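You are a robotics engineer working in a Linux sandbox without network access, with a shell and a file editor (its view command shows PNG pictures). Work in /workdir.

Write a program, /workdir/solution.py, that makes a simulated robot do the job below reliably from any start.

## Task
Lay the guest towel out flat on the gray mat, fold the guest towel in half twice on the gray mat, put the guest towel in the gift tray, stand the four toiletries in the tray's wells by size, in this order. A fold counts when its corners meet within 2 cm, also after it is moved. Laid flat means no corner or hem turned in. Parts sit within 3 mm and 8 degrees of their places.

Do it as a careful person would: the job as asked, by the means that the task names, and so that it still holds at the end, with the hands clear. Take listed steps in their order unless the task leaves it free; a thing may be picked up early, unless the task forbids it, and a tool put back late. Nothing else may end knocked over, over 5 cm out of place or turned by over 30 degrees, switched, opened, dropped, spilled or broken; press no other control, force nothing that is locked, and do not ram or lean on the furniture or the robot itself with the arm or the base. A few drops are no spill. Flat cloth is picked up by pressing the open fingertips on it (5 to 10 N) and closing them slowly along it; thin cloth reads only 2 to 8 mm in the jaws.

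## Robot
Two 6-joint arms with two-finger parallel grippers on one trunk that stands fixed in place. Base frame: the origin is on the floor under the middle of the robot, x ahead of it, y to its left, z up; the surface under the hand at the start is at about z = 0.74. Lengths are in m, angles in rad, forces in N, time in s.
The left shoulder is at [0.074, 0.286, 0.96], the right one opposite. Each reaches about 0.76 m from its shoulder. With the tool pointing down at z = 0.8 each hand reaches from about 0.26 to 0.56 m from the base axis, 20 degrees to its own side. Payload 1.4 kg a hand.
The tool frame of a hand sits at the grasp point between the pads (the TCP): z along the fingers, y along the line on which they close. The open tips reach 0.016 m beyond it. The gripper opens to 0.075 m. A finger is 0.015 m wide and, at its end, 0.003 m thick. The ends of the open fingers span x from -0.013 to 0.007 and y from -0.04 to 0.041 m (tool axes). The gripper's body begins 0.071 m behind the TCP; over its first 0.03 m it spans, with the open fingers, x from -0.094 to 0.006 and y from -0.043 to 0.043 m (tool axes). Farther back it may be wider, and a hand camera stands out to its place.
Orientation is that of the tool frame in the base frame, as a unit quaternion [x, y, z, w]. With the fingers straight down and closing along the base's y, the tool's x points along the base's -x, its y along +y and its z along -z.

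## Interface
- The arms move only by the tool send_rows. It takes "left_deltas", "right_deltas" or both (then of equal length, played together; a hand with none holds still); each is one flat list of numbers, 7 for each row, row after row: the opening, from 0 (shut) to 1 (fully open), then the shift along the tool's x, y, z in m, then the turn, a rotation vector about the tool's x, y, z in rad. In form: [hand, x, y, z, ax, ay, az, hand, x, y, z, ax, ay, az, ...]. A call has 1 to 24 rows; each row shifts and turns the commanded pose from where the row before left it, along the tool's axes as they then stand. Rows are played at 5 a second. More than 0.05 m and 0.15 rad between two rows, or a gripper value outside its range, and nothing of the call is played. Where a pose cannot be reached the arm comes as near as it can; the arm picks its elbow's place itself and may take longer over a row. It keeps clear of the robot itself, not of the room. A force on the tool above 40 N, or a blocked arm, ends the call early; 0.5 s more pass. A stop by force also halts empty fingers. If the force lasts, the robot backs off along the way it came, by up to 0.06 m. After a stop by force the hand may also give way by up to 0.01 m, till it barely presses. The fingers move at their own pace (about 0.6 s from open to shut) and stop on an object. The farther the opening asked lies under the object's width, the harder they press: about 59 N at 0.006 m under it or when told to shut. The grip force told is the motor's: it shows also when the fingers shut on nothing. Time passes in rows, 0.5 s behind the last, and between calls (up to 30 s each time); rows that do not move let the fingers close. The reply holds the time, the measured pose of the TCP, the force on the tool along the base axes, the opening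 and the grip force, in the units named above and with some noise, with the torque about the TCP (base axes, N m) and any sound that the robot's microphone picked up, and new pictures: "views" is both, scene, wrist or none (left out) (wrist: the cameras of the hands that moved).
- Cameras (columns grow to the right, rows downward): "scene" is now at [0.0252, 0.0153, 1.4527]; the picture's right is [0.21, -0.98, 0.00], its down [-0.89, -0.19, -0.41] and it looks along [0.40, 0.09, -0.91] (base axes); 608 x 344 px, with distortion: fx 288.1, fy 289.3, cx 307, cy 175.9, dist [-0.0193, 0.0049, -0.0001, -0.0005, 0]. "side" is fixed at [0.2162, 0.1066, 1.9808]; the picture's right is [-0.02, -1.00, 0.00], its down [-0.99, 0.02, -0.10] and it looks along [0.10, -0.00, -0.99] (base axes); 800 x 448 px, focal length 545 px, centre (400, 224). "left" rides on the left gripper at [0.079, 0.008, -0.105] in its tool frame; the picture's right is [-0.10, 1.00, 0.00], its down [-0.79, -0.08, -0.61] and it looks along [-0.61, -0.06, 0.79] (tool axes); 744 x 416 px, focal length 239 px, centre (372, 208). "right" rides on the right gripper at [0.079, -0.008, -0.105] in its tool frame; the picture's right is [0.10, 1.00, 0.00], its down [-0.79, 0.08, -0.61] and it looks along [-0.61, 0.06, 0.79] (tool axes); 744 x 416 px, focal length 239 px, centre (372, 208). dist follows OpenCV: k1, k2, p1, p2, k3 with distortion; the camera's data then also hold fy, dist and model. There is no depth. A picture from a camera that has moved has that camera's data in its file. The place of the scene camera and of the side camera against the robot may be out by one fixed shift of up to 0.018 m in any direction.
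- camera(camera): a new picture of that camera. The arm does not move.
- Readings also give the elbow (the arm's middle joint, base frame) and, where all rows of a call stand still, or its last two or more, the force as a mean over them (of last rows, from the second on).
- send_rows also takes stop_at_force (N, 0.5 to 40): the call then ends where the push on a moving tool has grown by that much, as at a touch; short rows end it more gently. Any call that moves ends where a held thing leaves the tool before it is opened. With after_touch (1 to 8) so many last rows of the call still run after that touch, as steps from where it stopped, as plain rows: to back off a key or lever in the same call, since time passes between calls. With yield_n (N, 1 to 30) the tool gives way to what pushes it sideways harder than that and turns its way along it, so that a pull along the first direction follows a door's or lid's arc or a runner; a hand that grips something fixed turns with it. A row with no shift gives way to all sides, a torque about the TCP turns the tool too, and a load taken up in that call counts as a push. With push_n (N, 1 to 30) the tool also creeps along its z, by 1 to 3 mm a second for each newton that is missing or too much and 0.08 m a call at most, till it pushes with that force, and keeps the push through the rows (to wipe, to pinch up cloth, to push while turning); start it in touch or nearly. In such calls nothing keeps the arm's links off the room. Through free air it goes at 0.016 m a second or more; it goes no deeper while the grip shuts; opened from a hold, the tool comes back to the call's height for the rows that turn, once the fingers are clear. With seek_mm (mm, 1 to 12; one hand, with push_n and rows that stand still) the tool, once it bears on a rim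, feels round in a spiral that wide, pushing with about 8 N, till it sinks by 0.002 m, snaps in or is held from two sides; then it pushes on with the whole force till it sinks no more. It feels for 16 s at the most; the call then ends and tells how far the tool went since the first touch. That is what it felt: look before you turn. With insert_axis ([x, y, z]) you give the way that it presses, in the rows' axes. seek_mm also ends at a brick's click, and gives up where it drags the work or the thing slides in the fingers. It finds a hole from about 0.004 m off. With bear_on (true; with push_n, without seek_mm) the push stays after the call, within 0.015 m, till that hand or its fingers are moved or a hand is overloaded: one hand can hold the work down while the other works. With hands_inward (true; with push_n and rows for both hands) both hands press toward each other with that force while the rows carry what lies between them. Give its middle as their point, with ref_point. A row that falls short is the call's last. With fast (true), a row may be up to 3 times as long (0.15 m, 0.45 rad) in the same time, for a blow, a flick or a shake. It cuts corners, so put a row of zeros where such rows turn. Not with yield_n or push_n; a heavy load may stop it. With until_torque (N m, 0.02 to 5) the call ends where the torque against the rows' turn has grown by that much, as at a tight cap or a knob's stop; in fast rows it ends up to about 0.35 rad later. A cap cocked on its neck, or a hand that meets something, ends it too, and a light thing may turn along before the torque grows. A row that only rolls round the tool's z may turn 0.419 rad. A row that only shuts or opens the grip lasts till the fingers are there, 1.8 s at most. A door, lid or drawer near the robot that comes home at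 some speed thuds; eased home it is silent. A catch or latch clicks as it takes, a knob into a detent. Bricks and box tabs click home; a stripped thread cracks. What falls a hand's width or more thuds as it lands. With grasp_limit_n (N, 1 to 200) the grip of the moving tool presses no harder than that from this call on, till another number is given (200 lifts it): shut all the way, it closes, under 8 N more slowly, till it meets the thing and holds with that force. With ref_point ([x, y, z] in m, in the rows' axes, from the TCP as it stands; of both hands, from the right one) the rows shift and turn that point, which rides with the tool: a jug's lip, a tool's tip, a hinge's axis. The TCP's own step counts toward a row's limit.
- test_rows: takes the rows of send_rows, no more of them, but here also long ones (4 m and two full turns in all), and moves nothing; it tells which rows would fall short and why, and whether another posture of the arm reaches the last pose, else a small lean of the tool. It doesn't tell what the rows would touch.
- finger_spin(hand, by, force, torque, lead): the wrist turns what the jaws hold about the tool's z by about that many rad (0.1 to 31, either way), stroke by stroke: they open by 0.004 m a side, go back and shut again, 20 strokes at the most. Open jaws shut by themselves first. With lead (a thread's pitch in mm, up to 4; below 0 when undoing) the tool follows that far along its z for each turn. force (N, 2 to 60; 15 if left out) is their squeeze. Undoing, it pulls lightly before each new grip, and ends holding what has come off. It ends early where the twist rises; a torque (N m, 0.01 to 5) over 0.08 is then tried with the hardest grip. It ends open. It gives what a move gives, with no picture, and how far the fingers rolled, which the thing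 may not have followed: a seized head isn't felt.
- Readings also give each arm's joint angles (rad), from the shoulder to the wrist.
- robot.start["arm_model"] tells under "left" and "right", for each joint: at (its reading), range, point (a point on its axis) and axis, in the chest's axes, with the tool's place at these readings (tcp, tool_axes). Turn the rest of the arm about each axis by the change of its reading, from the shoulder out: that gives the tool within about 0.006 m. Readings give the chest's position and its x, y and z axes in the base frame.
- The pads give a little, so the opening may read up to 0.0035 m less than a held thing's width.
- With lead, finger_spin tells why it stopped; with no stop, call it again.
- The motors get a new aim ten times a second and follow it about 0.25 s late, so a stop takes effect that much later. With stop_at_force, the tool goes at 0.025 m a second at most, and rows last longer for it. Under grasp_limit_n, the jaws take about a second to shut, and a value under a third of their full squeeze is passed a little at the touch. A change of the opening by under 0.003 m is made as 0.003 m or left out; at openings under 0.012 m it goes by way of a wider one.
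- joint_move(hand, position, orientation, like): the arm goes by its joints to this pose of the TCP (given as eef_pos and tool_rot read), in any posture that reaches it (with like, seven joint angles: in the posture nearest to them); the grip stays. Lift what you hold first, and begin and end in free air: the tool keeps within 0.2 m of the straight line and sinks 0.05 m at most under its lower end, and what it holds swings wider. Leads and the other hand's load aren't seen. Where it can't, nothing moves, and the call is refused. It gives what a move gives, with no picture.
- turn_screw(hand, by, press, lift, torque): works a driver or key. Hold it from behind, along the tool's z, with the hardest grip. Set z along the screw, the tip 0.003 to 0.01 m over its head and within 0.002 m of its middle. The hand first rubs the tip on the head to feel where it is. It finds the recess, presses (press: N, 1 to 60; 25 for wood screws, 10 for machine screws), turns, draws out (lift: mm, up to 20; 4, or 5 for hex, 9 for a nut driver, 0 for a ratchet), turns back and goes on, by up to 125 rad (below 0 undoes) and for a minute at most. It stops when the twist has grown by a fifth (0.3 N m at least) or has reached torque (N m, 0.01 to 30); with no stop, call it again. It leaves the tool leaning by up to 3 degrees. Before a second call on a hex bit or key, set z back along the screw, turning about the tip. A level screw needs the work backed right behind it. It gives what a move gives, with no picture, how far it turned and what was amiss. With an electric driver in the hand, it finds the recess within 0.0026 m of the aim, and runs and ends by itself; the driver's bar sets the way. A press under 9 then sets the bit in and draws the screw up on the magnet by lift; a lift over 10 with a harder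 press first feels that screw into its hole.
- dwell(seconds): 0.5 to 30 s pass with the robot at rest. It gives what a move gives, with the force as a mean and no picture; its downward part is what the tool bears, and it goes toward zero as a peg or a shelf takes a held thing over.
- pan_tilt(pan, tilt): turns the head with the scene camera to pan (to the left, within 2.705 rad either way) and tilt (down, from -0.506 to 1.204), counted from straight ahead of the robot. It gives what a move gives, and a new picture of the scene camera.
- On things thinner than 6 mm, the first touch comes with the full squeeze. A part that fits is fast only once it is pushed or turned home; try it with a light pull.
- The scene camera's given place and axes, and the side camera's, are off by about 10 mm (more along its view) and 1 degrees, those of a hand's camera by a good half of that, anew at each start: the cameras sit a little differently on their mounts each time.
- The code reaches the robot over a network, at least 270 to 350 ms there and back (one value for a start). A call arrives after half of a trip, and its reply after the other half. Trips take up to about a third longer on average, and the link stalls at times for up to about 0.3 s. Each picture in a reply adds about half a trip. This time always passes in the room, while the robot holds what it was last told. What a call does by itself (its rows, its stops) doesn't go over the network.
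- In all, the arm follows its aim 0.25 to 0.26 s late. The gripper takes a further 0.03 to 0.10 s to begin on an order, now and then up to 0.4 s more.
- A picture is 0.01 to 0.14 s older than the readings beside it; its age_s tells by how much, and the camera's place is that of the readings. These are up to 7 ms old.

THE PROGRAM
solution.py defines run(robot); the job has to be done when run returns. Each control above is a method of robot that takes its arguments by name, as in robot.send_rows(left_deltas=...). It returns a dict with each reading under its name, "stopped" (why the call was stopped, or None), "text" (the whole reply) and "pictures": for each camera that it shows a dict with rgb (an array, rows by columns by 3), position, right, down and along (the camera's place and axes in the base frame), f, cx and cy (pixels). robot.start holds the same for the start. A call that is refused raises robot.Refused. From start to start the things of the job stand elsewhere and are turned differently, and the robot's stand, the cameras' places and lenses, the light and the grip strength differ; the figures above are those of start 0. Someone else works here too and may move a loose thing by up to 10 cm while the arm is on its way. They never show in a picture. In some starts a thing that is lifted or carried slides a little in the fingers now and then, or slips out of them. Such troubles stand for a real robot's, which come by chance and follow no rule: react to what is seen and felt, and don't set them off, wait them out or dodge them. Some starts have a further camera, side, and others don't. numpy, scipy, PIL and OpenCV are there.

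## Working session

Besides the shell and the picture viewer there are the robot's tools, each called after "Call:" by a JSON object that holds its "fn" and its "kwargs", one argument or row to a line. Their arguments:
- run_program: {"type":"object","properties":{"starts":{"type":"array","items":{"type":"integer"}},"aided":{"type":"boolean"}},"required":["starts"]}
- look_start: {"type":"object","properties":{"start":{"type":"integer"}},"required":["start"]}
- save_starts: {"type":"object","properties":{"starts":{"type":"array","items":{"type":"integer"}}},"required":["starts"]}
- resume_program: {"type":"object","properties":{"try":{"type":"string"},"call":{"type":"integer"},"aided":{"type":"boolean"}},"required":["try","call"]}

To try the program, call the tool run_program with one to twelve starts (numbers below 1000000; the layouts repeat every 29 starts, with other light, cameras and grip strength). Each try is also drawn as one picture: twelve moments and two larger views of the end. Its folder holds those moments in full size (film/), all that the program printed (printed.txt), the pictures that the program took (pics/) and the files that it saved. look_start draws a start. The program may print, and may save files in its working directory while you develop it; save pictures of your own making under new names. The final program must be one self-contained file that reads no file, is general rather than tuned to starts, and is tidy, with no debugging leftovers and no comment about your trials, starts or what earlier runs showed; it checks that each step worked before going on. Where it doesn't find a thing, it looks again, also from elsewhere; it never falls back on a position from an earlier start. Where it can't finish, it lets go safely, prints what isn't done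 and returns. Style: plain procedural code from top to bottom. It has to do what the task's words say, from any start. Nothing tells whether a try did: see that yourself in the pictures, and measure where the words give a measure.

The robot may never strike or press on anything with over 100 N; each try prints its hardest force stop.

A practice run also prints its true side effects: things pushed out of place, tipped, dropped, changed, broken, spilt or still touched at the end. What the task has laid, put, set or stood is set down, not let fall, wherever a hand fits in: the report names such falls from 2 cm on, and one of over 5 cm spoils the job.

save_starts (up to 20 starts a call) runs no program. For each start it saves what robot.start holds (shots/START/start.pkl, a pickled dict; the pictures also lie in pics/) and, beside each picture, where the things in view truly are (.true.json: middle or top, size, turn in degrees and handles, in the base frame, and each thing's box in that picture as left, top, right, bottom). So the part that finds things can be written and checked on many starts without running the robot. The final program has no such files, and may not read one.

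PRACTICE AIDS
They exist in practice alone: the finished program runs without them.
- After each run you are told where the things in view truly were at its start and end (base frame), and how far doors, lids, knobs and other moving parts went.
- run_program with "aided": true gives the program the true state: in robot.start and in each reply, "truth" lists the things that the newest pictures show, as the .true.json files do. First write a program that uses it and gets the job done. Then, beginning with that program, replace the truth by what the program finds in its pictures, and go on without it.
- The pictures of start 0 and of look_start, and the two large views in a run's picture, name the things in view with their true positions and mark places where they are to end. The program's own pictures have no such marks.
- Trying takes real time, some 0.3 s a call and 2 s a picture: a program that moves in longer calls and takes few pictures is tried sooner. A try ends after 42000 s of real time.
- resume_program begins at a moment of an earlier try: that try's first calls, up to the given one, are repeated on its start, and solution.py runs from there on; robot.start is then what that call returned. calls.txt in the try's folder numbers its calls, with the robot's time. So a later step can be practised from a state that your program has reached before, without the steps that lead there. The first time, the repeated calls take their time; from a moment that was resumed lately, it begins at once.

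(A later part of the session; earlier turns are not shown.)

```bash
cd /workdir; cat src/h_cloth.py
```

```text
# ---------------------------------------------------------------- gripping cloth

DEPTH, INSET, LAYER = 0.026, 0.02, 0.0036
TURNS = np.stack(np.meshgrid(np.linspace(-1, 1, 9), np.arange(-18, 19) * 0.05, [0, 0.2, 0.45]), -1).reshape(-1, 3)


def clamp(edge_at, inward, side, depth=DEPTH, layers=1, play=0.3):
    """A grip on an edge: one fingertip pins the cloth, on this side of the yaw, and the other scoops the edge up."""
    rise = LAYER * layers
    return dict(spot=edge_at + inward * depth, inward=inward, side=side, depth=depth, layers=layers, rise=rise, floor=MAT_TOP,
                yaw=heading(inward) - side * np.pi / 2, tilt=0.0, play=play, kind="clamp", jaw=min(depth + 0.01 + 0.6 * rise, JAW))


def landing(edge_at, inward, side, depth=DEPTH, layers=1, floor=MAT_TOP, play=0.3):
    """A grip as it sets its edge down: only the pinning fingertip touches."""
    return {**clamp(edge_at, inward, side, depth, layers, play), "floor": floor, "kind": "landing"}


def nip(spot, inward, side, jaw, layers, floor=MAT_TOP):
    """A grip from above: both fingertips draw the cloth up into a ridge."""
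    return {**clamp(spot, inward, side, 0.0, layers, 0.1), "floor": floor, "kind": "nip", "jaw": jaw}


def clamp_pose(grip, jaw, yaw, tilt, lean):
    """The fingertips' middle and the hand's angles when a grip has closed to this opening."""
    jaw *= grip["kind"] != "nip"
    cant = {"landing": -0.12, "nip": 0.0, "clamp": np.arcsin(grip["rise"] / max(jaw, 0.008 + 1.1 * grip["rise"]))}[grip["kind"]] - lean
    place = grip["spot"] - grip["side"] * left_of(ray(yaw)) * jaw * np.cos(cant)[..., None] / 2
    height = grip["floor"] + grip["rise"] - jaw * np.sin(cant) / 2 + 0.005 * np.abs(np.sin(tilt))
    return at(place, height), np.stack([yaw, grip["side"] * cant, tilt], -1)


def clamp_step(grip, jaw, shift, rows=1):
    tip, angles = clamp_pose(grip, max(jaw, 0.004 + grip["rise"]), *grip["turn"])
    return tip_step(tip + shift, grip_axes(angles), jaw, rows)


def fit_turn(hand, grip):
    """Choose the yaw, tilt and lean that reach and room allow for a grip; returns their cost."""
    def lack_of(turns):
        lack = 0.0
        for jaw in (grip["jaw"], 0.004 + grip["rise"]):
            tip, angles = clamp_pose(grip, jaw, *turns.T)
            axes = grip_axes(angles)
            pressed = tip - axes[..., 2] * TIP - UP * 0.006
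            lack = lack + shortfall(hand, tip, axes, jaw) + np.maximum(0.5 - reach_margin(hand, pressed, axes) / 0.09, 0)
        return lack
    changes = TURNS[(TURNS[:, 2] == 0) | (grip["kind"] == "landing")] * [grip["play"], 1, 1] - [0, grip["tilt"], 0]
    options = changes + [grip["yaw"], grip["tilt"], 0]
    grip["turn"], cost = cheapest(options, length(changes * [2, 1, 0.8]), lack_of)
    return cost


def holding(hand):
    return state["jaw"][hand] == 0 and grip_width(hand) > 0.0018


def press(hand, force, jaw=None):
    """Let the fingertips sink till they bear on what is under them, and open or close them along it."""
    down = {"insert_axis": (-state["aim"][hand][1][2]).tolist()} if abs(aimed_angles(hand)[2]) > 0.15 else {}
    move({hand: [step(jaw=jaw, rows=9)]}, push_n=force, views=DEV_VIEWS if jaw is not None else None, **down)


def take(hand, grip, rim):
    """Grip the cloth where it lies as the rim tells, with a second try; returns whether the hand holds it."""
    fit_turn(hand, grip)
    for _ in range(2):
        tip, angles = clamp_pose(grip, grip["jaw"], *grip["turn"])
        if not travel({hand: (tip + UP * 0.06, angles)}, JAW, "wrist"):
            return False
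        shift = drift(seen(hand), rim, grip["spot"], 0.22 if grip["kind"] == "nip" else 0.06 + 0.015 * grip["layers"], MAT_TOP + 0.004 * grip["layers"])
        log("drift", hand, shift, grip["turn"], grip["spot"])
        if shift is None:
            return False
        over = clamp_step(grip, grip["jaw"], at(shift, 0.007 + 0.002 * grip["layers"]), 3)
        if not move({hand: [over]}):
            return False
        settle({hand: over[:2]}, 0.002, 2)
        press(hand, 8.0 if grip["kind"] == "nip" else 6.5)
        log("down", hand, fingertip(hand) - tip - at(shift, 0.0), grip_angles(measured(hand)[1]), state["reply"][hand + "_ft_force"])
        if grip["kind"] == "nip":
            press(hand, 8.0, 0.0)
        else:
            sunk = aimed_tip(hand) - tip + at(-0.008 * ray(angles[0]) * np.sin(angles[2]), 0.001 - 0.002 * ramp(length(tip[:2] - arm_base(hand)), 0.22, 0.32))
            move({hand: [clamp_step(grip, jaw, sunk) for jaw in np.arange(grip["jaw"], 0.0085 + grip["rise"], -0.004)]})
            move({hand: [clamp_step(grip, 0.0, sunk + UP * 0.0003 * k) for k in range(4)]}, views=DEV_VIEWS)
        log("closed", hand, fingertip(hand) - clamp_pose(grip, 0.004 + grip["rise"], *grip["turn"])[0] - at(shift, 0.0), grip_width(hand), state["reply"][hand + "_ft_force"])
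        if holding(hand):
            grip["spot"] = grip["spot"] + shift
            return True
    return False


def carry(tracks, speed=0.035, views=None):
    """Lead gripping hands along their tracks (fingertip place and wished angles); returns whether they still hold."""
    moved = move({h: [air_step(h, tip, wish) for tip, wish in track] for h, track in tracks.items()}, speed, views)
    return moved and all(holding(h) for h in tracks)


def hover(grip, back, height, cant):
    """A track's stop over a grip's place, so far toward the cloth's body, with the fingers leaning that way."""
    yaw, tilt, lean = grip["turn"]
    return at(grip["spot"] + grip["inward"] * back, grip["floor"] + height), (yaw, grip["side"] * (cant - 1.5 * lean), tilt)


def laying(grip, hang, drag):
    """The track that brushes hanging cloth down, so that it lies flat behind its edge when that has come to a grip's place."""
    stops = [(hang + drag + 0.01, hang + 0.04, 0.15), (hang + drag - 0.025, hang, 0.25),
             (hang + drag - 0.08, hang - 0.045, 0.3), (0.025, 0.028 + grip["rise"], 0.3)]
    return [hover(grip, *stop) for stop in stops]


def steady_tilt(hand, grip, track_of):
    """Give a grip the tilt that also serves the track that goes with it; returns what the two cost."""
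    fit_turn(hand, grip)
    grip["tilt"] = grip["turn"][1]
    for tip, (yaw, cant, _) in track_of(grip):
        grip["tilt"] = eased(hand, tip, (yaw, cant, grip["tilt"]), 0.008)[0][2]
    cost = fit_turn(hand, grip)
    return cost + 0.5 * abs(grip["turn"][1]) + max(eased(hand, tip, wish, 0.008)[1] for tip, wish in track_of(grip))


def poise(grips, height=0.012):
    """Bring the held edges to rest so high over their places, in the posture in which they are set down."""
    over = {h: clamp_step(grip, 0.0, UP * height, 2) for h, grip in grips.items()}
    move({h: [leg] for h, leg in over.items()})
    settle({h: leg[:2] for h, leg in over.items()})


def set_down(grips, height=0.012, brush=0.0):
    """From their poise: pin the held edges, let them unroll, brush over them so far, and lift the hands off."""
    paths = {}
    for hand, grip in grips.items():
        (aim_p, aim_R), (p, R, _, _) = state["aim"][hand], clamp_step(grip, 0.0, UP * height)
        log("set", hand, measured(hand)[0] - p, grip["spot"], grip["turn"])
        off, twist = aim_p - p - UP * 0.002, aim_R @ R.T
        legs = [clamp_step(grip, 0.0, off, 4)]
        legs += [clamp_step(grip, jaw, off) for jaw in np.linspace(0.008 + grip["rise"], grip["jaw"], 8)]
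        legs += [clamp_step(grip, grip["jaw"], off + UP * z, 2) for z in (0.0, 0.015)]
        tip, angles = clamp_pose(grip, grip["jaw"], *grip["turn"])
        tip = tip + off - at(grip["inward"] * brush, 0.0)
        paths[hand] = [step(p, twist @ R, jaw, rows) for p, R, jaw, rows in legs]
        paths[hand] += [air_step(hand, tip + UP * z, angles, grip["jaw"], rows) for z, rows in ((0.015, 1 + int(brush / 0.01)), (0.03, 2), (0.07, 2))]
    if DEV_VIEWS and state.get("fine"):
        move({h: path[:1] for h, path in paths.items()}, views=DEV_VIEWS); tw("pinned"); log("pin", *[fingertip(h) - at(grips[h]["spot"], MAT_TOP) for h in grips])
        move({h: path[1:10] for h, path in paths.items()}, views=DEV_VIEWS); tw("opened")
        paths = {h: path[10:] for h, path in paths.items()}
    move(paths, views=DEV_VIEWS if state.get("fine") else None)
    if state.get("fine"): tw("lifted")


def let_go():
    """Lower whatever cloth the hands hold onto the mat, and open them."""
    for hand in HANDS:
        tip, angles = aimed_tip(hand), aimed_angles(hand)
        if holding(hand) and tip[2] > 0.8:
            low = at(from_frame([0.08, SIDE[hand] * 0.13], state["place"]), 0.77)
            carry({hand: [(at(low, tip[2]), angles), (low, angles * [1, 0, 0])]})
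    for hand in HANDS:
        if state["jaw"][hand] == 0:
            move({hand: [air_step(hand, aimed_tip(hand) + UP * z, aimed_angles(hand), 0.04, 3) for z in (0.0, 0.06)]})


# ---------------------------------------------------------------- laying the towel flat

def hem_clamp(place, hand):
    return clamp(from_frame([0.0, SIDE[hand] * (LONG / 2 - INSET)], place), ray(place[2]), -1)


def work_place():
    """Where the flat towel lies best for both hands: the middle of its near hem, and the heading across it."""
    mat, options = state["mat"], []
    near = max(0.014 - MAT[0], 0.255 - mat[0])
    for v in np.arange(-0.15, MAT[1] - LONG / 2 - 0.02, 0.01):
        place = np.append(from_frame([near, v], mat), mat[2])
        rim = from_frame(box_points([0, -LONG / 2, 0], [SHORT, LONG / 2, 0], (9, 9, 1))[:, :2], place)
        room = min(box_distance(in_frame(rim, pose), half).min() - rounding for pose, half, rounding, _ in state["solids"].values())
        if room > 0.025 and len(options) < 8:
            far = turned_over(hem_clamp(place, "right"), from_frame([SHORT / 2 + 0.022, -LONG / 2], place), -left_of(ray(mat[2])), INSET + 0.01, DEPTH)
            cost = fit_turn("right", hem_clamp(place, "right")) + fit_turn("right", far)
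            cost += fit_turn("left", clamp(from_frame([0.09, -LONG / 2], place), left_of(ray(mat[2])), 1, 0.035, 2, 0.15))
            options.append((cost - 8 * min(room, 0.045) + 2 * v, place))
    log("place", [(round(float(c), 2), round(float(p[1]), 3)) for c, p in options])
    return min(options, key=lambda option: option[0])[1] if options else None


def corner_clamp(tip, onward, side, inset=INSET):
    """A grip on the hem that runs on from a tip, or on the one that runs back from it."""
    along = tip["on"] if onward else tip["back"]
    return {**clamp(tip["at"] + along * inset, left_of(along) * (1 if onward else -1), side, play=0.45), "inset": inset}


def free_corner(rim, shown):
    """A grip for the left hand on what looks most like a free corner."""
    options = []
    for tip in tips(rim, shown):
        for side in (1, -1):
            grip = corner_clamp(tip, False, side)
            looks = 0.8 * abs(tip["angle"] - 1.57) - 8 * length(tip["at"] - rim.mean(0)) + 3 * tip["at"][0]
            options.append((looks + 0.3 * fit_turn("left", grip) + 0.3 * (side > 0), grip))
    cost, grip = min(options, key=lambda option: option[0], default=(np.inf, None))
    return grip if cost < 1.5 else None


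def swing(grip, middle, low):
    """Open the heap by the held corner, which ends within the right hand's reach.

    Low, the corner peels the heap open over its far side; otherwise the towel is hung up and trailed out."""
    place = state["place"]
    for u in (0.1, 0.075, 0.05, 0.025):
        anchor = np.append(from_frame([u, 0.005 - LONG / 2], place), place[2] + 0.2)
        if fit_turn("right", clamp(from_frame([0.0, INSET], anchor), ray(place[2]), -1)) < 0.75:
            break
    end = landing(from_frame([INSET, 0.0], anchor), left_of(ray(anchor[2])), -grip["side"], play=0.9)
    log("anchor", anchor, fit_turn("left", end), end["turn"])
    start, first = aimed_tip("left")[:2], aimed_angles("left") * [1, 0, 0]
    last = unwound("left", end["spot"], [end["turn"][0], 0, 0])
    if low:
        out, over = middle[0] + 0.09, min(anchor[1], middle[1] - 0.3)
        stops = [((start + [out, start[1] - 0.03]) / 2, 0.075, 0.2), ([out, start[1] - 0.04], 0.1, 0.4),
                 ([out - 0.01, (start[1] + over) / 2 - 0.03], 0.1, 0.6), ([out - 0.04, over], 0.1, 0.8),
                 (from_frame([0.07, 0.01], anchor), 0.07, 1.0)]
    else:
        top = from_frame([0.12, LONG / 2 + 0.06], place)
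        stops = [(middle, 0.2, 0.2), ((middle + top) / 2, 0.33, 0.6), (top, 0.35, 1.0)]
        stops += [(top + (end["spot"] - top) * run, z, 1.0) for run, z in ((0.05, 0.33), (0.2, 0.28), (0.5, 0.17), (0.8, 0.07))]
    track = [(at(xy, CLOTH_TOP + z), first + (last - first) * turned) for xy, z, turned in [(start, 0.035, 0.0)] + stops]
    if not carry({"left": track + [hover(end, 0.01, 0.025, 0.2)]}, 0.03):
        return False
    poise({"left": end})
    set_down({"left": end})
    return True


def hem_pairs(rim, shown):
    """Pairs of the rim's tips, in the rim's order, each with a doubt that they end a long hem."""
    found, pairs = tips(rim, shown), []

    def run(a, b):
        return (b["index"] - a["index"]) % len(rim) * 0.002

    def short_hem(a, b):
        square = max(a["angle"], b["angle"]) < 1.95
        return square and 0.2 < length(b["at"] - a["at"]) < SHORT + 0.01 and 0.225 < run(a, b) < SHORT + 0.028 and bow(rim, a["at"], b["at"]) < 0.03
    for a in found:
        for b in found:
            chord = b["at"] - a["at"]
            if 0.14 < length(chord) < LONG + 0.07 and run(a, b) < 0.5 and not short_hem(a, b):
                beside = any(short_hem(c, a) or short_hem(b, c) for c in found)
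                doubt = 4 * sum(max(tip["angle"] - 1.85, 0) for tip in (a, b)) - 0.7 * beside
                doubt += (6 if beside else 20) * max(0.3 - run(a, b), 0) + 12 * max(run(a, b) - 0.41, 0) + 15 * max(length(chord) - LONG, 0)
                doubt += 4 * (1 - max(a["on"] @ unit(chord), -b["back"] @ unit(chord)))
                doubt += sum(2 * max(2 - c["angle"], 0) for c in found if 0 < run(a, c) < run(a, b))
                pairs.append((doubt, a, b))
    return sorted(pairs, key=lambda pair: pair[0])


def long_hem(rim, shown, far_doubt):
    """Grips for both hands on what looks like the corners of a long hem, or None."""
    pairs = [(doubt + far_doubt * (b["at"][1] > a["at"][1]), a, b) for doubt, a, b in hem_pairs(rim, shown)]
    for doubt, a, b in sorted(pairs, key=lambda pair: pair[0])[:4]:
        near = b["at"][1] < a["at"][1]
        clean = bow(rim, a["at"], b["at"]) < 0.025 and length(a["at"] - b["at"]) > LONG - 0.04
        grips = {}
        for hand, tip in (("right", b if near else a), ("left", a if near else b)):
            inset = 0.045 if clean and (tip["angle"] < 1.62 or hand == "right") else INSET
            grips[hand] = corner_clamp(tip, tip is a, -1 if near else 1, inset)
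        cost = sum(fit_turn(h, grip) for h, grip in grips.items())
        log("pair", true_pair(a["at"], b["at"]), round(doubt, 2), round(cost, 2), length(a["at"] - b["at"]), [g["inset"] for g in grips.values()], a["angle"], b["angle"])
        if doubt < 1.5 and cost < 10 and length(grips["left"]["spot"] - grips["right"]["spot"]) > 0.16:
            return grips
    return None


def spread(held):
    """With a long hem in both hands: hang the towel, and lay it down toward the robot."""
    place, hang, lifts = state["place"], SHORT - DEPTH, {}
    sideways = {h: SIDE[h] * (LONG / 2 - grip["inset"] - 0.001) for h, grip in held.items()}
    for hand, grip in held.items():
        start, first = aimed_tip(hand), aimed_angles(hand) * [1, 0, 1]
        top, wish = from_frame([0.1, sideways[hand] - SIDE[hand] * 0.004], place), np.array([place[2] + np.pi / 2, 0, first[2]])
        lifts[hand] = [(at(start[:2] + (top - start[:2]) * run - grip["inward"] * back, MAT_TOP + z), first + (wish - first) * run)
                       for run, back, z in ((0.0, 0.01, 0.025), (0.4, 0.035, 0.07), (0.8, 0.02, 0.18), (1, 0.0, 0.29))]
    if not carry(lifts, 0.035, DEV_SCENE):
        return False
    tw("hung1")
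    lacking = sideways["left"] - sideways["right"] - length(fingertip("left") - fingertip("right"))
    sideways["left"] -= lacking * (lacking > 0.016)
    grips = {h: landing(from_frame([0.0, sideways[h]], place), ray(place[2]), -1) for h in HANDS}
    for drag in (0.05, 0.035, 0.02, 0.005):
        costs = [steady_tilt(h, grip, lambda grip: laying(grip, hang, drag)) for h, grip in grips.items()]
        if max(costs) < 10:
            break
    log("spread", lacking, drag, costs, [g["turn"] for g in grips.values()])
    tracks = {h: laying(grip, hang, drag) for h, grip in grips.items()}
    if not carry({h: [((aimed_tip(h) + top) / 2, wish), (top, wish)] for h, ((top, wish), *_) in tracks.items()}, 0.035):
        return False
    move({h: [step(rows=3)] for h in HANDS})
    if not carry(tracks, 0.028):
        return False
    poise(grips)
    set_down(grips)
    return True


def lay_flat():
    """Open the towel out until it lies flat; returns its rim, or None."""
    spreads = swings = 0
    for _ in range(14):
        park(HANDS)
        rim, shown = towel_outline()
        if rim is None:
            continue
        tw("look")
        uneven = unevenness(rim, shown, np.array([SHORT, LONG]))
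        log("uneven", uneven)
        if uneven.max() < 1:
            return rim
        if dev_late(): return None
        grips = long_hem(rim, shown, 1.2 if swings == 1 and not spreads else 0.5) if swings and spreads < 3 else None
        if grips:
            done = all(take(h, grip, rim) for h, grip in grips.items()) and spread(grips)
            spreads += 1
        else:
            grip = free_corner(rim, shown)
            done = grip and take("left", grip, rim) and swing(grip, rim.mean(0), not swings)
            spreads, swings = 0, swings + bool(done)
        if not done:
            log("MISS")
            let_go()
    return None
```

```bash
cd /workdir; cat src/i_fold.py src/l_main.py src/dev.py src/x11.py
```

```text
# ---------------------------------------------------------------- folding

POISE, GLIDE, HANG = 0.028, 0.011, LONG / 2 - 0.06


def turned_over(grip, corner, outward, inset, flap):
    """The grip as it lays its edge, turned over, on a corner that lies below; so much cloth unrolls from the fingers."""
    end = landing(corner - outward * inset, -grip["inward"], -grip["side"], flap, grip["layers"], MAT_TOP + grip["rise"])
    return {**end, "tilt": grip["tilt"], "jaw": grip["jaw"] + 0.015, "corner": corner, "outward": outward}


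def follow_corners(ends, limit):
    """Shift the edges' places with the corners below them, as the hand cameras have just seen these."""
    for hand, end in ends.items():
        corner = corner_near(seen(hand), end["corner"], -end["inward"], end["outward"])
        log("far", hand, end["corner"], corner, width_near(seen(hand), fingertip(hand)[:2] - end["inward"] * 0.01, -end["inward"], -end["outward"]), (fingertip(hand)[:2] - (end["corner"] if corner is None else corner)) @ end["inward"], fingertip(hand)[2] - MAT_TOP)
        if corner is not None and length(corner - end["corner"]) < limit:
            end.update(spot=end["spot"] + corner - end["corner"], corner=corner)
    tw("hover")


def lay_on(ends, stops, brush):
    """Line the held edges up with the corners below while the layers still slide on each other, then set them straight down."""
    follow_corners(ends, 0.05)
    for hand, end in ends.items():
        fit_turn(hand, end)
    for stop in stops:
        if not carry({h: [hover(end, *stop)] * 3 for h, end in ends.items()}, 0.015, "wrist"):
            return False
        follow_corners(ends, 0.018)
    move({h: [clamp_step(end, 0.0, UP * POISE, 3)] for h, end in ends.items()})
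    for k in range(4):
        goals = {h: clamp_step(end, 0.0, UP * POISE)[:2] for h, end in ends.items()}
        off = {h: goal for h, goal in goals.items() if not k or length(goal[0] - measured(h)[0]) > 0.003}
        if not off or not correct(off, "wrist"):
            break
        follow_corners({h: ends[h] for h in off}, 0.018)
    set_down(ends, POISE, brush)
    return True


def first_fold(rim):
    """Lift the near hem, which draws the far one within reach, and lay it on that.

    The upper layer is laid a little to the left: it will be the inner one of the second fold, and has less far to go."""
    near_left, near_right, far_right, far_left = corners_of(rim)
    along = unit(near_left - near_right)
    ahead, grips, ends = -left_of(along), {}, {}

    def track_of(grip):
        return [hover(grip, *stop) for stop in ((0.0, 0.03, 0.3), (-0.02, 0.15, 0.2), (0.0, 0.11, 0.0), (0.04, 0.075, -0.3))]
    for hand, corner in (("right", near_right), ("left", near_left)):
        grips[hand] = clamp(corner - SIDE[hand] * along * INSET, ahead, -1, play=0.15)
        steady_tilt(hand, grips[hand], track_of)
    if not all(take(h, grip, rim) for h, grip in grips.items()):
        return False
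    if not carry({h: track_of(grip) + track_of(grip)[-1:] for h, grip in grips.items()}, 0.025, "wrist"):
        return False
    for hand, grip in grips.items():
        outward = SIDE[hand] * along
        ends[hand] = turned_over(grip, grip["spot"] + ahead * 0.135 + outward * INSET, outward, INSET - 0.003 - SIDE[hand] * V["glide"], 0.038)
    return lay_on(ends, ((0.034, 0.042, 0.3), (0.006, 0.058, 0.1)), 0.035)


def second_fold(rim):
    """Lay the strip's right end on its left one."""
    near_left, near_right, far_right, far_left = corners_of(rim)
    along = unit(far_left - far_right)
    grip = clamp(far_right + unit(near_right - far_right) * V["from2"], along, 1, V["depth2"], 2, play=0.15)
    span = length(far_left - far_right) - grip["depth"]

    def track_of(grip):
        return [hover(grip, *stop) for stop in ((0.012, 0.035, 0.5), (0.06, 0.045, 0.4), (0.45 * span, 0.06, 0.0), (span - 0.095, 0.06, -0.35))]
    log("fold2", steady_tilt("left", grip, track_of))
    if not take("left", grip, rim) or not carry({"left": track_of(grip) + track_of(grip)[-1:]}, 0.025, "wrist"):
        return False
    end = turned_over(grip, far_left, -left_of(along), V["from2"] - 0.003, grip["depth"] + 0.02)
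    return lay_on({"left": end}, ((0.004, 0.06, 0.1),), 0.05)


def into_tray(grip, middle):
    """The grip as it sets the folded towel down in the middle of the tray's compartment, and what that costs."""
    from_middle = in_frame(grip["spot"] - grip["inward"] * grip["depth"], np.append(middle, heading(grip["inward"])))
    options = []
    for lie in state["tray"][2] + np.array([0.5, -0.5]) * np.pi:
        edge_at = from_frame(from_middle, np.append(from_frame(COMPARTMENT, state["tray"]), lie))
        end = landing(edge_at, ray(lie), grip["side"], grip["depth"], grip["layers"], FLOOR, 0.1)
        roll = abs(wrap(end["yaw"] - bearing("left", edge_at)))
        options.append((steady_tilt("left", end, lambda end: laying(end, HANG, V["drag"])) + 0.3 * roll, end))
    log("into", [(round(c, 2), l["turn"], l["spot"]) for c, l in options])
    return min(options, key=lambda option: option[0])[::-1]


def carry_to_tray(rim):
    """Hang the folded towel up by its last fold, which leaves its corners as they are, and lay it into the tray."""
    corners = near_left, near_right, far_right, far_left = corners_of(rim)
    grip = clamp((far_right + near_right) / 2, unit(far_left + near_left - far_right - near_right), 1, V["depth3"], 4, play=0.15)
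    end, cost = into_tray(grip, corners.mean(0))
    if not take("left", grip, rim):
        return False
    tw("nipped")
    high = max(solid[3] for solid in state["solids"].values()) + HANG + 0.04
    lift = [hover(grip, *stop) for stop in ((0.005, 0.04, 0.6), (0.04, 0.1, 0.4), (0.09, 0.16, 0.2), (0.11, high - MAT_TOP, 0.0))]
    if not carry({"left": lift}, 0.03, DEV_BOTH):
        return False
    tw("lifted4")
    track = laying(end, HANG, V["drag"])
    (top, wish), first = track[0], aimed_angles("left")
    places = sweep("left", aimed_tip("left"), at(top, high), 4)
    if not carry({"left": [(place, first + (unwound("left", top, wish) - first) * k / 4) for k, place in enumerate(places)]}, 0.04):
        return False
    if not carry({"left": track[:1] * 4}, 0.03, DEV_BOTH):
        return False
    tw("over4")
    if not carry({"left": track}, 0.022):
        return False
    poise({"left": end})
    set_down({"left": end})
    return True


# ---------------------------------------------------------------- the job

def look_around():
    """Learn how the robot stands, and where mat, tray, board and toiletries are; returns whether all of them showed."""
    if not any(survey() and state["tray"] is not None for _ in range(3)):
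        return False
    note_tray(state["tray"])
    for view in other_views():
        board = find_board(view, state["tray"])
        if board is not None:
            state["solids"]["board"] = board, BOARD_HALF, 0.0, BOARD_TOP
            break
    take_stock(set())
    return True

# ---- DEV
import os, pickle, time as _time
np.set_printoptions(precision=4,suppress=True,linewidth=200)
def startno(): return int(os.getcwd().split('start')[-1].split('_')[0])
def log(*a):
    with open('log.txt','a') as f: print(f"[{state['reply']['time_s']:.0f}]" if state else '',*a,file=f)
class Spy:
    def __init__(s,robot):
        os.makedirs('pics',exist_ok=True); s.r=robot; s.start=robot.start; s.Refused=robot.Refused; s.seen=set(os.listdir('pics')); s.n=0; s.t0=_time.time(); s.truth=robot.start.get('truth'); s.known={}; s.note(s.truth)
        s.rec('start',{},robot.start,sorted(f for f in s.seen if f.endswith('png')))
    def note(s,t):
        for th in (t if isinstance(t,list) else t['things']) if t else []:
            if 'centre' in th: s.known[th['name']]=th
    def rec(s,name,kw,r,files):
        d={k:v for k,v in r.items() if k!='pictures'}
        d['pictures']={c:{k:v for k,v in p.items() if k!='rgb'} for c,p in (r.get('pictures') or {}).items()}
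        with open('trace.pkl','ab') as f: pickle.dump(dict(n=s.n,call=name,kw=kw,reply=d,files=files,real=_time.time()-s.t0,aim=dict(state.get('aim',{})),mount=dict(state.get('mount',{})),st={k:state.get(k) for k in ('error','head','cast','mat','mount','tray','solids','things')}),f)
    def __getattr__(s,name):
        fn=getattr(s.r,name)
        def call(**kw):
            r=fn(**kw); s.n+=1
            now=set(os.listdir('pics')); files=sorted(f for f in now-s.seen if f.endswith('png')); s.seen=now
            s.rec(name,kw,r,files)
            if r.get('truth'): s.truth=r['truth']; s.note(s.truth)
            hs=[h for h in HANDS if h+'_deltas' in kw]
            with open('log.txt','a') as f:
                print(f"  #{s.n} t={r.get('time_s')} real={_time.time()-s.t0:.0f} {name}",{k:(len(v)//7 if 'deltas' in k else v) for k,v in kw.items()},
                  *[f"{h[0]} {r[h+'_eef_pos']} F{r[h+'_ft_force']} w{r[h+'_grip_width']} g{r[h+'_finger_force']}" for h in hs if h+'_eef_pos' in r],(r.get('stopped') or '')[:90],['NOTE '+l[:170] for l in r['text'].split('\n') if 'out of reach' in l or 'leant' in l or 'sound' in l or 'thud' in l] or '',files,file=f)
            return r
        return call
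def true_thing(name): return state['robot'].known.get(name)
def tw(tag=''):
    T=true_thing('guest towel')
    if T is None: log(tag,'no towel'); return state.get('T')
    c=np.array(T['own_corners']); state['T']=c
    log(tag,'TOWEL',c.tolist(),'open',T['lies_open'],'top',T['top_z'],'edges',np.round(np.linalg.norm(c-np.roll(c,-1,0),axis=1),3),'diag',np.round(np.linalg.norm(c[:2]-c[2:],axis=1),3))
    return c
def truth_solids():
    t,b=true_thing('gift tray'),true_thing('black prep board')
    if t: state['tray']=np.array([*t['centre'][:2],np.radians(t['yaw'])]); state['solids'].update(tray_solids(state['tray']))
    state['solids']['board']=(np.array([*b['centre'][:2],np.radians(b['yaw']+90)]) if b else state['mat']+[-0.01,-0.28,0],BOARD_HALF,0,BOARD_TOP)
    for k in ['hand cream pot','bath salts tube','rose oil vial','balm stick']:
        t=true_thing(k)
        if t: state['solids'][k]=(np.array([*t['centre'][:2],0]),np.zeros(2),max(t['size'][:2])/2,t['foot_top_z'][1])
def next_job():
    import json,fcntl
    with open('/workdir/tmp/queue.json','r+') as f:
        fcntl.flock(f,fcntl.LOCK_EX); q=json.load(f); job=q.pop(0); f.seek(0); f.truncate(); json.dump(q,f)
    return job
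def restore(run):
    t=state['reply']['time_s']; tr=[]
    with open(f'/workdir/runs/{run}/trace.pkl','rb') as f:
        while True:
            try: tr.append(pickle.load(f))
            except EOFError: break
    k=min(range(len(tr)-1),key=lambda k:abs((tr[k]['reply'].get('time_s') or -9)-t))
    state.update({a:b for a,b in tr[k+1]['st'].items() if b is not None}); state['aim']=tr[k+1]['aim']
    state['sent']={h:reading_for(h,*state['aim'][h]) for h in HANDS}
    state['jaw']={h:(0.0 if grip_width(h)<0.015 else min(grip_width(h),JAW)) for h in HANDS}
    for e in tr[:k+1]: state['robot'].note(e['reply'].get('truth'))
    log('restored',run,tr[k]['n'],t,tr[k]['reply']['time_s'])
def play(legs,**k):
    return move({h:[l[h] for l in legs] for h in legs[0]},**k)
NAMES={'pot':'hand cream pot','tube':'bath salts tube','vial':'rose oil vial','balm':'balm stick'}
def off_truth(name,foot,axes):
    t=true_thing(NAMES[name])
    return 'no truth' if t is None else f"off {np.round((foot+axes[:,2]*TOILETRIES[name][4]/2-t['centre'])*1000,1)} tilt {np.degrees(np.arccos(min(axes[2,2],1))):.0f}/{t['tilt']}"
def truth_in_well(name):
    t,y=true_thing(NAMES[name]),true_thing('gift tray')
    if t is None or y is None: return 'no truth'
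    return f"TRUE {np.round((t['centre'][:2]-from_frame([WELL_LINE,WELLS[name][0]],np.array([*y['centre'][:2],np.radians(y['yaw'])])))*1000,1)} z {t['foot_top_z'][0]} tilt {t['tilt']}"
def true_pair(a,b):
    if state.get('T') is None: return '??'
    return ''.join('ABCD'[d.argmin()] if d.min()<0.02 else '-' for d in [length(state['T'][:,:2]-p) for p in (a,b)])
def dev_late(): return state['reply']['time_s']>state.get('late',1e9)

DEV_VIEWS,DEV_SCENE,DEV_BOTH='wrist',None,'both'
def run(robot):
    global V,DEV_VIEWS
    n=startno(); robot=Spy(robot); begin(robot); v=n//29%12; state['late']=300
    V=dict(glide=(0.011,0.006,0.015)[v%3],from2=(0.04,0.03)[v//3%2],depth2=0.035,depth3=(0.055,0.045)[v//6],drag=(0.01,0.03)[v%2]); log(V)
    if 'fake' in os.getcwd(): survey(); truth_solids()
    else: log('survey',look_around(),state.get('mat'),state.get('tray'),true_thing('gift tray'),state['solids'].get('board'),true_thing('black prep board'))
    state['place']=work_place(); log('place',state['place'])
    rim=lay_flat()
    if rim is None: return
    log('FLAT'); state['fine']=True
    if not first_fold(rim): return log('MISS')
    park(HANDS); rim,shown=towel_outline(0.749); c=tw('fold1'); log('uneven',unevenness(rim,shown,np.array([SHORT/2,LONG])),corners_of(rim))
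    if not second_fold(rim): return log('MISS')
    park(HANDS); rim,shown=towel_outline(0.757); c=tw('fold2'); log('uneven',unevenness(rim,shown,np.array([SHORT/2,LONG/2])),corners_of(rim))
    if 'fake' not in os.getcwd(): take_stock(set())
    if not carry_to_tray(rim): return log('MISS')
    park(HANDS); rim,shown=towel_outline(0.772); c=tw('after tray'); log('uneven',unevenness(rim,shown,np.array([SHORT/2,LONG/2])),in_frame(corners_of(rim),state['tray'])-COMPARTMENT,true_thing('guest towel'),true_thing('gift tray'))
    if 'fake' in os.getcwd(): return
    state['late']=470; state['fine']=False; DEV_VIEWS=None
    state['solids']['towel']=None; note_tray(state['tray'])
    log('left',stand_toiletries()); park(HANDS); look('scene'); tw('after all')
```

```bash
cd /workdir; cat src/c_see.py src/d_survey.py
```

```text
# ---------------------------------------------------------------- cameras

LIGHT, WARM, TRAY = range(3)
FINGER = np.array([[0.007, 0, 0.016], [-0.007, 0, 0.016], [0.007, 0.003, 0.016], [-0.007, 0.003, 0.016],
                   [0.003, 0.009, -0.007], [0.014, 0, -0.066], [0.01, 0.024, -0.066],
                   [-0.06, 0, -0.058], [-0.05, 0.024, -0.066]])
NEAR_TIP = np.array([0.007, 0.0, 0.015])


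def picture(name, reply=None):
    """A picture with its camera's data, as the robot tells them."""
    reply = reply or state["reply"]
    shown = reply["pictures"][name]
    view = dict(name=name, rgb=shown["rgb"], dist=shown.get("dist"),
                f=np.array([shown["f"], shown.get("fy", shown["f"])]), c=np.array([shown["cx"], shown["cy"]]) - 0.5)
    p, R = np.array(shown["position"], float), np.column_stack([shown["right"], shown["down"], shown["along"]])
    if name in HANDS:
        tool_p, tool_R = view["reading"] = reading(name, reply)
        view.update(lines=joint_lines(name, tool_p, tool_R), jaw=reply[name + "_grip_width"])
        p, R = tool_R.T @ (p - tool_p), tool_R.T @ R
    view["told"] = p, R
    return placed(view)


def placed(view, error=None):
    """The picture with its camera put where it really is."""
    name, (p, R) = view["name"], view["told"]
    if name not in HANDS:
        error = state["head"] if error is None else error
        return {**view, "p": p + error[3:], "R": turn(error[:3]) @ R}
    error = state["error"][name] if error is None else error
    tool_p, tool_R = true_pose(name, *view["reading"], error, view["lines"])
    askew = turn(error[10:])
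    p = NEAR_TIP + askew @ (p + state["mount"][name] - NEAR_TIP)
    return {**view, "p": tool_p + tool_R @ p, "R": tool_R @ askew @ R, "tool": (tool_p, tool_R)}


def nudged(view, change):
    """The picture with its camera, and its hand, turned about the camera and shifted."""
    askew = turn(change[:3])
    moved = {**view, "p": view["p"] + change[3:], "R": askew @ view["R"]}
    if "tool" in view:
        moved["tool"] = moved["p"] + askew @ (view["tool"][0] - view["p"]), askew @ view["tool"][1]
    return moved


def look(name):
    """A new picture, with its colours worked out."""
    state["reply"] = {**state["reply"], **state["robot"].camera(camera=name)}
    return seen(name)


def seen(name, reply=None):
    return with_colours(picture(name, reply))


def distort(view, xy):
    if view["dist"] is None:
        return xy
    k1, k2, p1, p2, k3 = view["dist"]
    x, y = xy[..., 0], xy[..., 1]
    r = np.minimum(x * x + y * y, 4.0)
    gain = 1 + r * (k1 + r * (k2 + r * k3))
    return np.stack([x * gain + 2 * p1 * x * y + p2 * (r + 2 * x * x),
                     y * gain + 2 * p2 * x * y + p1 * (r + 2 * y * y)], -1)


def project(view, points):
    local = (np.asarray(points) - view["p"]) @ view["R"]
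    return distort(view, local[..., :2] / np.maximum(local[..., 2:], 1e-3)) * view["f"] + view["c"]


def rays(view, pixels):
    shown = (np.asarray(pixels, float) - view["c"]) / view["f"]
    xy = shown
    for _ in range(4):
        xy = xy + shown - distort(view, xy)
    return np.concatenate([xy, np.ones_like(xy[..., :1])], -1) @ view["R"].T


def on_level(view, pixels, z):
    d = rays(view, pixels)
    return view["p"] + d * (z - view["p"][2]) / np.minimum(d[..., 2:], -1e-3)


def sample(image, pixels, outside=0.0):
    """The image's values at these pixels (any leading shape)."""
    return ndimage.map_coordinates(image, [pixels[..., 1], pixels[..., 0]], output=np.float32, order=1, cval=outside)


def covered(view, points):
    """The pixels that the hull of these points covers."""
    mask = np.zeros(view["rgb"].shape[:2], np.uint8)
    pixels = np.round(np.clip(project(view, points), -5000, 5000)).astype(np.int32)
    cv2.fillConvexPoly(mask, cv2.convexHull(pixels.reshape(-1, 2)), 1)
    return mask > 0


def grown(mask, pixels):
    disc = cv2.getStructuringElement(cv2.MORPH_ELLIPSE, (2 * abs(pixels) + 1,) * 2)
    return (cv2.dilate if pixels > 0 else cv2.erode)(mask.astype(np.uint8), disc) > 0


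def finger_points(jaw, side):
    return (FINGER + [0, jaw / 2, 0]) * [1, side, 1]


def ramp(value, low, high):
    return np.clip((value - low) / (high - low), 0, 1)


def with_colours(view):
    """Add lightness, red and yellow tint (zero on the mat), and what the camera's own hand hides."""
    level = np.log(cv2.GaussianBlur(view["rgb"].astype(np.float32), (0, 0), 0.7) + 6)
    light, red, yellow = level.mean(2), level[..., 0] - level[..., 1], level[..., 1] - level[..., 2]
    gray = (np.hypot(red, yellow) < 0.17) & (light >= np.median(light))
    guess = (np.median(red[gray]), np.median(yellow[gray])) if gray.any() else (0.0, 0.0)
    cast = state["cast"].get(view["name"], guess)
    red, yellow = red - cast[0], yellow - cast[1]
    hidden = np.zeros(light.shape, bool)
    if view["name"] in HANDS:
        p, R = view["tool"]
        body = np.array([[0.006, y, z] for y in (-0.05, 0.05) for z in (-0.058, -0.11)])
        for part in (finger_points(view["jaw"], 1), finger_points(view["jaw"], -1), body):
            hidden |= covered(view, p + part @ R.T)
        hidden = grown(hidden, 4)
    brown = ramp(red, 0.06, 0.16) * ramp(1.1 * red - yellow, -0.02, 0.06) * ramp(yellow, -0.02, 0.04)
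    maps = [light, 1.5 * np.clip(yellow, 0, 0.6), cv2.GaussianBlur(brown, (0, 0), 0.7)]
    return {**view, "light": light, "red": red, "yellow": yellow, "cast": cast, "hidden": hidden, "maps": maps}


def fingertip_pixels(rgb):
    value = cv2.GaussianBlur(rgb.astype(np.float32), (0, 0), 0.7).max(2)
    tips = []
    for x0, x1 in ((255, 365), (380, 490)):
        part = value[130:260, x0:x1]
        dark, light = np.percentile(part, [8, 80])
        labels, _ = ndimage.label(part < dark + min(0.45 * (light - dark), 35))
        foot = labels[-1][labels[-1] > 0]
        if not len(foot):
            return None
        ys, xs = np.nonzero(labels == np.bincount(foot).argmax())
        if ys.min() < 4:
            return None
        x = xs[ys <= ys.min() + 2].mean()
        line = ys.min() + np.linspace(-4, 4, 81)
        column = ndimage.map_coordinates(part, [line, np.full(81, x)], order=1)
        tips.append((x + x0, line[np.argmax(column < (column[0] + column[-1]) / 2)] + 130))
    return np.array(tips)


def mount_error(view):
    """How far a hand camera sits off its told place, as the open fingertips show it, or None."""
    pixels = fingertip_pixels(view["rgb"])
    if pixels is None:
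        return None
    p, R = view["told"]
    d = rays({**view, "R": R}, pixels)
    span = np.array([0.0, view["jaw"] + 0.0032, 0.0])
    depth = np.linalg.lstsq(np.column_stack([-d[0], d[1]]), span, rcond=None)[0]
    error = NEAR_TIP - p - depth @ d / 2
    return error if length(depth[1] * d[1] - depth[0] * d[0] - span) < 0.002 and length(error) < 0.035 else None


# ---------------------------------------------------------------- fitting outlines

def edge(points, tangents, falling, channel, shown=True):
    """Points of an outline; the picture's channel falls across it toward `falling`."""
    rows = np.zeros((len(points), 11))
    rows[:, :3], rows[:, 3:6], rows[:, 6:9], rows[:, 9], rows[:, 10] = points, tangents, falling, channel, shown
    return rows


def straight_edge(a, b, falling, channel, shown=True, count=24):
    return edge(a + np.outer(np.linspace(0.03, 0.97, count), b - a), unit(b - a), falling, channel, shown)


def find_edges(view, rows, window):
    """Look across an outline for the picture's edges: pixels, normals, offsets, trust and whether in view."""
    pixels = project(view, rows[:, :3])
    normals = unit(left_of(project(view, rows[:, :3] + 1e-3 * rows[:, 3:6]) - pixels))
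    normals *= np.sign(((project(view, rows[:, :3] + 1e-3 * rows[:, 6:9]) - pixels) * normals).sum(1))[:, None]
    along = np.arange(-window - 3, window + 3.1, 0.5)
    track = pixels[:, None] + normals[:, None] * along[:, None]
    blocked = sample(view["hidden"], track, 1.0) > 0
    profile = np.zeros(blocked.shape, np.float32)
    for channel in np.unique(rows[:, 9]).astype(int):
        profile[rows[:, 9] == channel] = sample(view["maps"][channel], track[rows[:, 9] == channel])
    blur = 1.5 + window / 8
    fall = -2.5 * blur * ndimage.gaussian_filter1d(profile, blur, axis=1, order=1)
    fall[ndimage.maximum_filter1d(blocked, int(5 * blur), axis=1)] = 0
    score = np.minimum(fall, 0.5 + 0.1 * fall) * np.exp(-0.7 * (along / window) ** 2)
    score[(fall < np.roll(fall, 1, 1)) | (fall < np.roll(fall, -1, 1))] = -1
    best = np.argmax(score[:, 4:-4], 1) + 4
    before, peak, after = (fall[np.arange(len(rows)), best + k] for k in (-1, 0, 1))
    offsets = along[best] + np.clip(0.25 * (before - after) / np.minimum(before - 2 * peak + after, -1e-6), -1, 1)
    in_view = rows[:, 10] * ~blocked[:, len(along) // 2] * ((rows[:, :3] - view["p"]) @ view["R"][:, 2] > 0.03)
    return pixels, normals, offsets, ramp(peak, 0.08, 0.3) * in_view, in_view


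def fit_outlines(sights, x, spread, windows, centre=None):
    """Fit parameters to pictures. A sight is (outline, indices it depends on); outline(x) gives (view, edge rows).

    Returns the parameters, and for each sight how many points are in view and how many lie on an edge."""
    x = np.array(x, float)
    centre = x.copy() if centre is None else centre
    for window in windows:
        slopes, offsets, trust, counts = [], [], [], []
        for outline, used in sights:
            view, rows = outline(x)
            pixels, normals, offset, weight, in_view = find_edges(view, rows, window)
            slope = np.zeros((len(rows), len(x)))
            for k in used:
                near_view, near_rows = outline(x + 1e-5 * (np.arange(len(x)) == k))
                slope[:, k] = ((project(near_view, near_rows[:, :3]) - pixels) * normals).sum(1) / 1e-5
            slopes.append(slope * (weight > 0)[:, None])
            offsets.append(offset)
            trust.append(weight)
            counts.append((in_view.sum(), (weight * (np.abs(offset) < 1.5)).sum()))
        J, offset, weight = np.vstack(slopes), np.concatenate(offsets), np.concatenate(trust)
        prior = np.diag((max(window / 2, 1.5) / np.asarray(spread)) ** 2)
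        change = np.zeros(len(x))
        for scale in (1.0, 0.6, 0.4, 0.3):
            w = weight / (1 + ((offset - J @ change) / (scale * window)) ** 2) ** 2
            change = np.linalg.solve(J.T @ (J * w[:, None]) + prior, J.T @ (w * offset) - prior @ (x - centre))
        x += change
    return x, np.array(counts)


# ---------------------------------------------------------------- the table

MAT, MAT_TOP = np.array([0.2, 0.45]), 0.7413
PARK = {"left": (np.array([0.09, 0.55, 0.98]), tool_axes(1.4)), "right": (np.array([0.26, -0.48, 0.98]), tool_axes(-0.4))}
TOUR = {"left": [(0.40, 0.30, 0.98, 0.0, 0.45), (0.33, 0.10, 0.94, -1.6, 0.0), (0.25, 0.50, 0.92, -0.6, 0.0),
                 (0.38, 0.46, 0.94, 1.8, 0.25)],
        "right": [(0.36, -0.33, 0.98, 0.0, 0.45), (0.33, -0.28, 0.94, 1.4, 0.0), (0.26, 0.04, 0.93, 0.2, 0.2),
                  (0.38, 0.10, 0.94, 2.2, 0.55)]}
ARM_SPREAD = np.array([0.012, 0.012, 0.012, 0.06, 0.05, 0.06, 0.03, 0.004, 0.007, 0.005, 0.01, 0.01, 0.01])
PLAY = np.array([0.005] * 3 + [0.001] * 3)
HEAD_SPREAD = np.array([0.015] * 3 + [0.015] * 3)


def plan_grid(cell, low=(0.0, -0.6), high=(0.9, 1.0)):
    return np.stack(np.meshgrid(np.arange(low[0], high[0], cell), np.arange(low[1], high[1], cell), indexing="ij"), -1)


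def in_frame(points, pose):
    """Points in the frame of something that lies at pose (x, y, heading)."""
    d = np.asarray(points)[..., :2] - pose[:2]
    return np.stack([d @ ray(pose[2]), d @ left_of(ray(pose[2]))], -1)


def from_frame(points, pose):
    points = np.asarray(points, float)
    return pose[:2] + points[..., :1] * ray(pose[2]) + points[..., 1:2] * left_of(ray(pose[2]))


def box_distance(local, half):
    d = np.abs(local) - half
    return length(np.maximum(d, 0)) + np.minimum(d.max(-1), 0)


def best_match(layers, grid, pattern, size, angles):
    """The pose at which a pattern (weights for each layer, by place in its own frame) fits best, and its score."""
    cell = grid[1, 0, 0] - grid[0, 0, 0]
    span = np.arange(-int(size / cell), int(size / cell) + 1) * cell
    local = np.stack(np.meshgrid(span, span, indexing="ij"), -1)
    best = -np.inf, None
    for angle in angles:
        weights = pattern(in_frame(local, np.array([0.0, 0.0, angle])))
        score = sum(cv2.filter2D(layer, -1, w.astype(np.float32), borderType=cv2.BORDER_CONSTANT)
                    for layer, w in zip(layers, weights))
        if score.max() > best[0]:
            best = score.max(), np.append(grid[np.unravel_index(score.argmax(), score.shape)], angle)
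    return best[1], best[0]


def share(mask):
    return mask / max(mask.sum(), 1)


def find_mat(view):
    grid = plan_grid(0.008)
    wood = sample(ramp(view["yellow"], 0.15, 0.3), project(view, at(grid, TABLE)))

    def pattern(local):
        d = box_distance(local, MAT)
        return [share((d > 0) & (d < 0.024)) - 0.5 * share((d < 0) & (d > -0.024)) - 2 * share(d < 0)]
    pose, score = best_match([wood], grid, pattern, 0.55, np.radians(np.arange(-20, 21, 2)))
    return pose if score > 0.25 else None


def rectangle_edges(pose, half, z, channel, inward, count=24):
    corners = at(from_frame(half * np.array([[1, 1], [-1, 1], [-1, -1], [1, -1]]), pose), z)
    return np.vstack([straight_edge(a, b, at(left_of(unit(b - a)), 0.0) * inward, channel, count=count)
                      for a, b in zip(corners, np.roll(corners, -1, 0))])


def calibrate(views, mat):
    """Fit the mat's place and the errors of both arms and of all cameras to the mat's edges."""
    slots = {"scene": np.arange(3, 9), "left": np.arange(9, 22), "right": np.arange(22, 35)}
    home = {h: reading(h, state["robot"].start) for h in HANDS}
    home_lines = {h: joint_lines(h, *home[h]) for h in HANDS}

    def error_of(name, x):
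        error = x[slots[name]]
        if name in HANDS:
            error[7:10] += home[name][0] + error[7:10] - true_pose(name, *home[name], error, home_lines[name])[0]
        return error

    def sights(with_tray):
        found = []
        for k, view in enumerate(views):
            own = 38 + 6 * k + np.arange(6)
            used = np.concatenate([np.arange(3), slots[view["name"]], own, [35, 36, 37]])
            bright = np.percentile(view["light"][view["yellow"] >= np.percentile(view["yellow"], 85)], 75)
            shaded = view["hidden"] | (view["light"] < bright - 0.6) | (view["maps"][TRAY] > 0.7)

            def posed(x, view=view, own=own):
                return nudged(placed(view, error_of(view["name"], x)), x[own] * (view["name"] in HANDS))
            found.append((lambda x, posed=posed, shaded=shaded: (
                {**posed(x), "hidden": shaded}, rectangle_edges(x[:3], MAT, MAT_TOP, WARM, 1, 50)), used))
            if with_tray:
                found.append((lambda x, posed=posed, eye=posed(x)["p"]: (posed(x), tray_edges(x[35:38], eye)[::2]), used))
        return found
    spread = np.concatenate([[0.03] * 3, HEAD_SPREAD, ARM_SPREAD, ARM_SPREAD, [0.03] * 3, *[PLAY] * len(views)])
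    x = np.append(mat, np.zeros(len(spread) - 3))
    centre = x.copy()
    x, counts = fit_outlines(sights(False), x, spread, (40, 28, 18, 11, 7, 4))
    state["mat"] = x[:3]
    tray = find_tray(placed(views[0], error_of("scene", x)))
    if tray is not None:
        x[35:38] = centre[35:38] = tray
        x = fit_outlines(sights(True), x, spread, (5, 4, 3), centre)[0]
    names = np.array([view["name"] for view in views])
    if any(counts[names == name, 1].sum() < 0.3 * counts[names == name, 0].sum() for name in slots):
        return False
    state.update(mat=x[:3], head=error_of("scene", x), error={h: error_of(h, x) for h in HANDS})
    state["aim"] = {h: true_pose(h, *state["sent"][h]) for h in HANDS}
    state["tray"] = None if tray is None else x[35:38]
    for name in slots:
        tints = []
        for view in (placed(view) for view in views if view["name"] == name):
            pixels = project(view, at(from_frame(plan_grid(0.02, -MAT + 0.03, MAT - 0.03), x[:3]), TABLE))
            free = (sample(view["hidden"], pixels, 1.0) == 0) & (sample(view["light"], pixels) > 4.3)
            tint = np.column_stack([sample(view["red"], pixels[free]), sample(view["yellow"], pixels[free])])
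            tints.append(tint[length(tint) < 0.15] + view["cast"])
        if len(np.vstack(tints)) > 20:
            state["cast"][name] = tuple(np.median(np.vstack(tints), 0))
    return True


def survey():
    """Show the mat to all cameras, and learn from its edges how arms and cameras really stand."""
    state["robot"].pan_tilt(pan=0.3, tilt=1.1)
    replies = []
    for stops in zip(*TOUR.values()):
        paths = {h: [step(stop[:3], tool_axes(stop[3], stop[4], bearing(h, stop)), JAW), step()]
                 for h, stop in zip(TOUR, stops)}
        if not move(paths, speed=0.1, views="wrist"):
            return False
        replies.append(state["reply"])
    move({h: [step(*PARK[h])] for h in HANDS}, speed=0.1)
    scene = look("scene")
    views = [scene]
    for hand in HANDS:
        lightest = np.max([reply["pictures"][hand]["rgb"] for reply in replies], 0)
        error = mount_error({**picture(hand, replies[0]), "rgb": lightest})
        if error is None:
            return False
        state["mount"][hand] = error
        views += [seen(hand, reply) for reply in replies]
    mat = find_mat(scene)
    return mat is not None and calibrate(views, mat)
```

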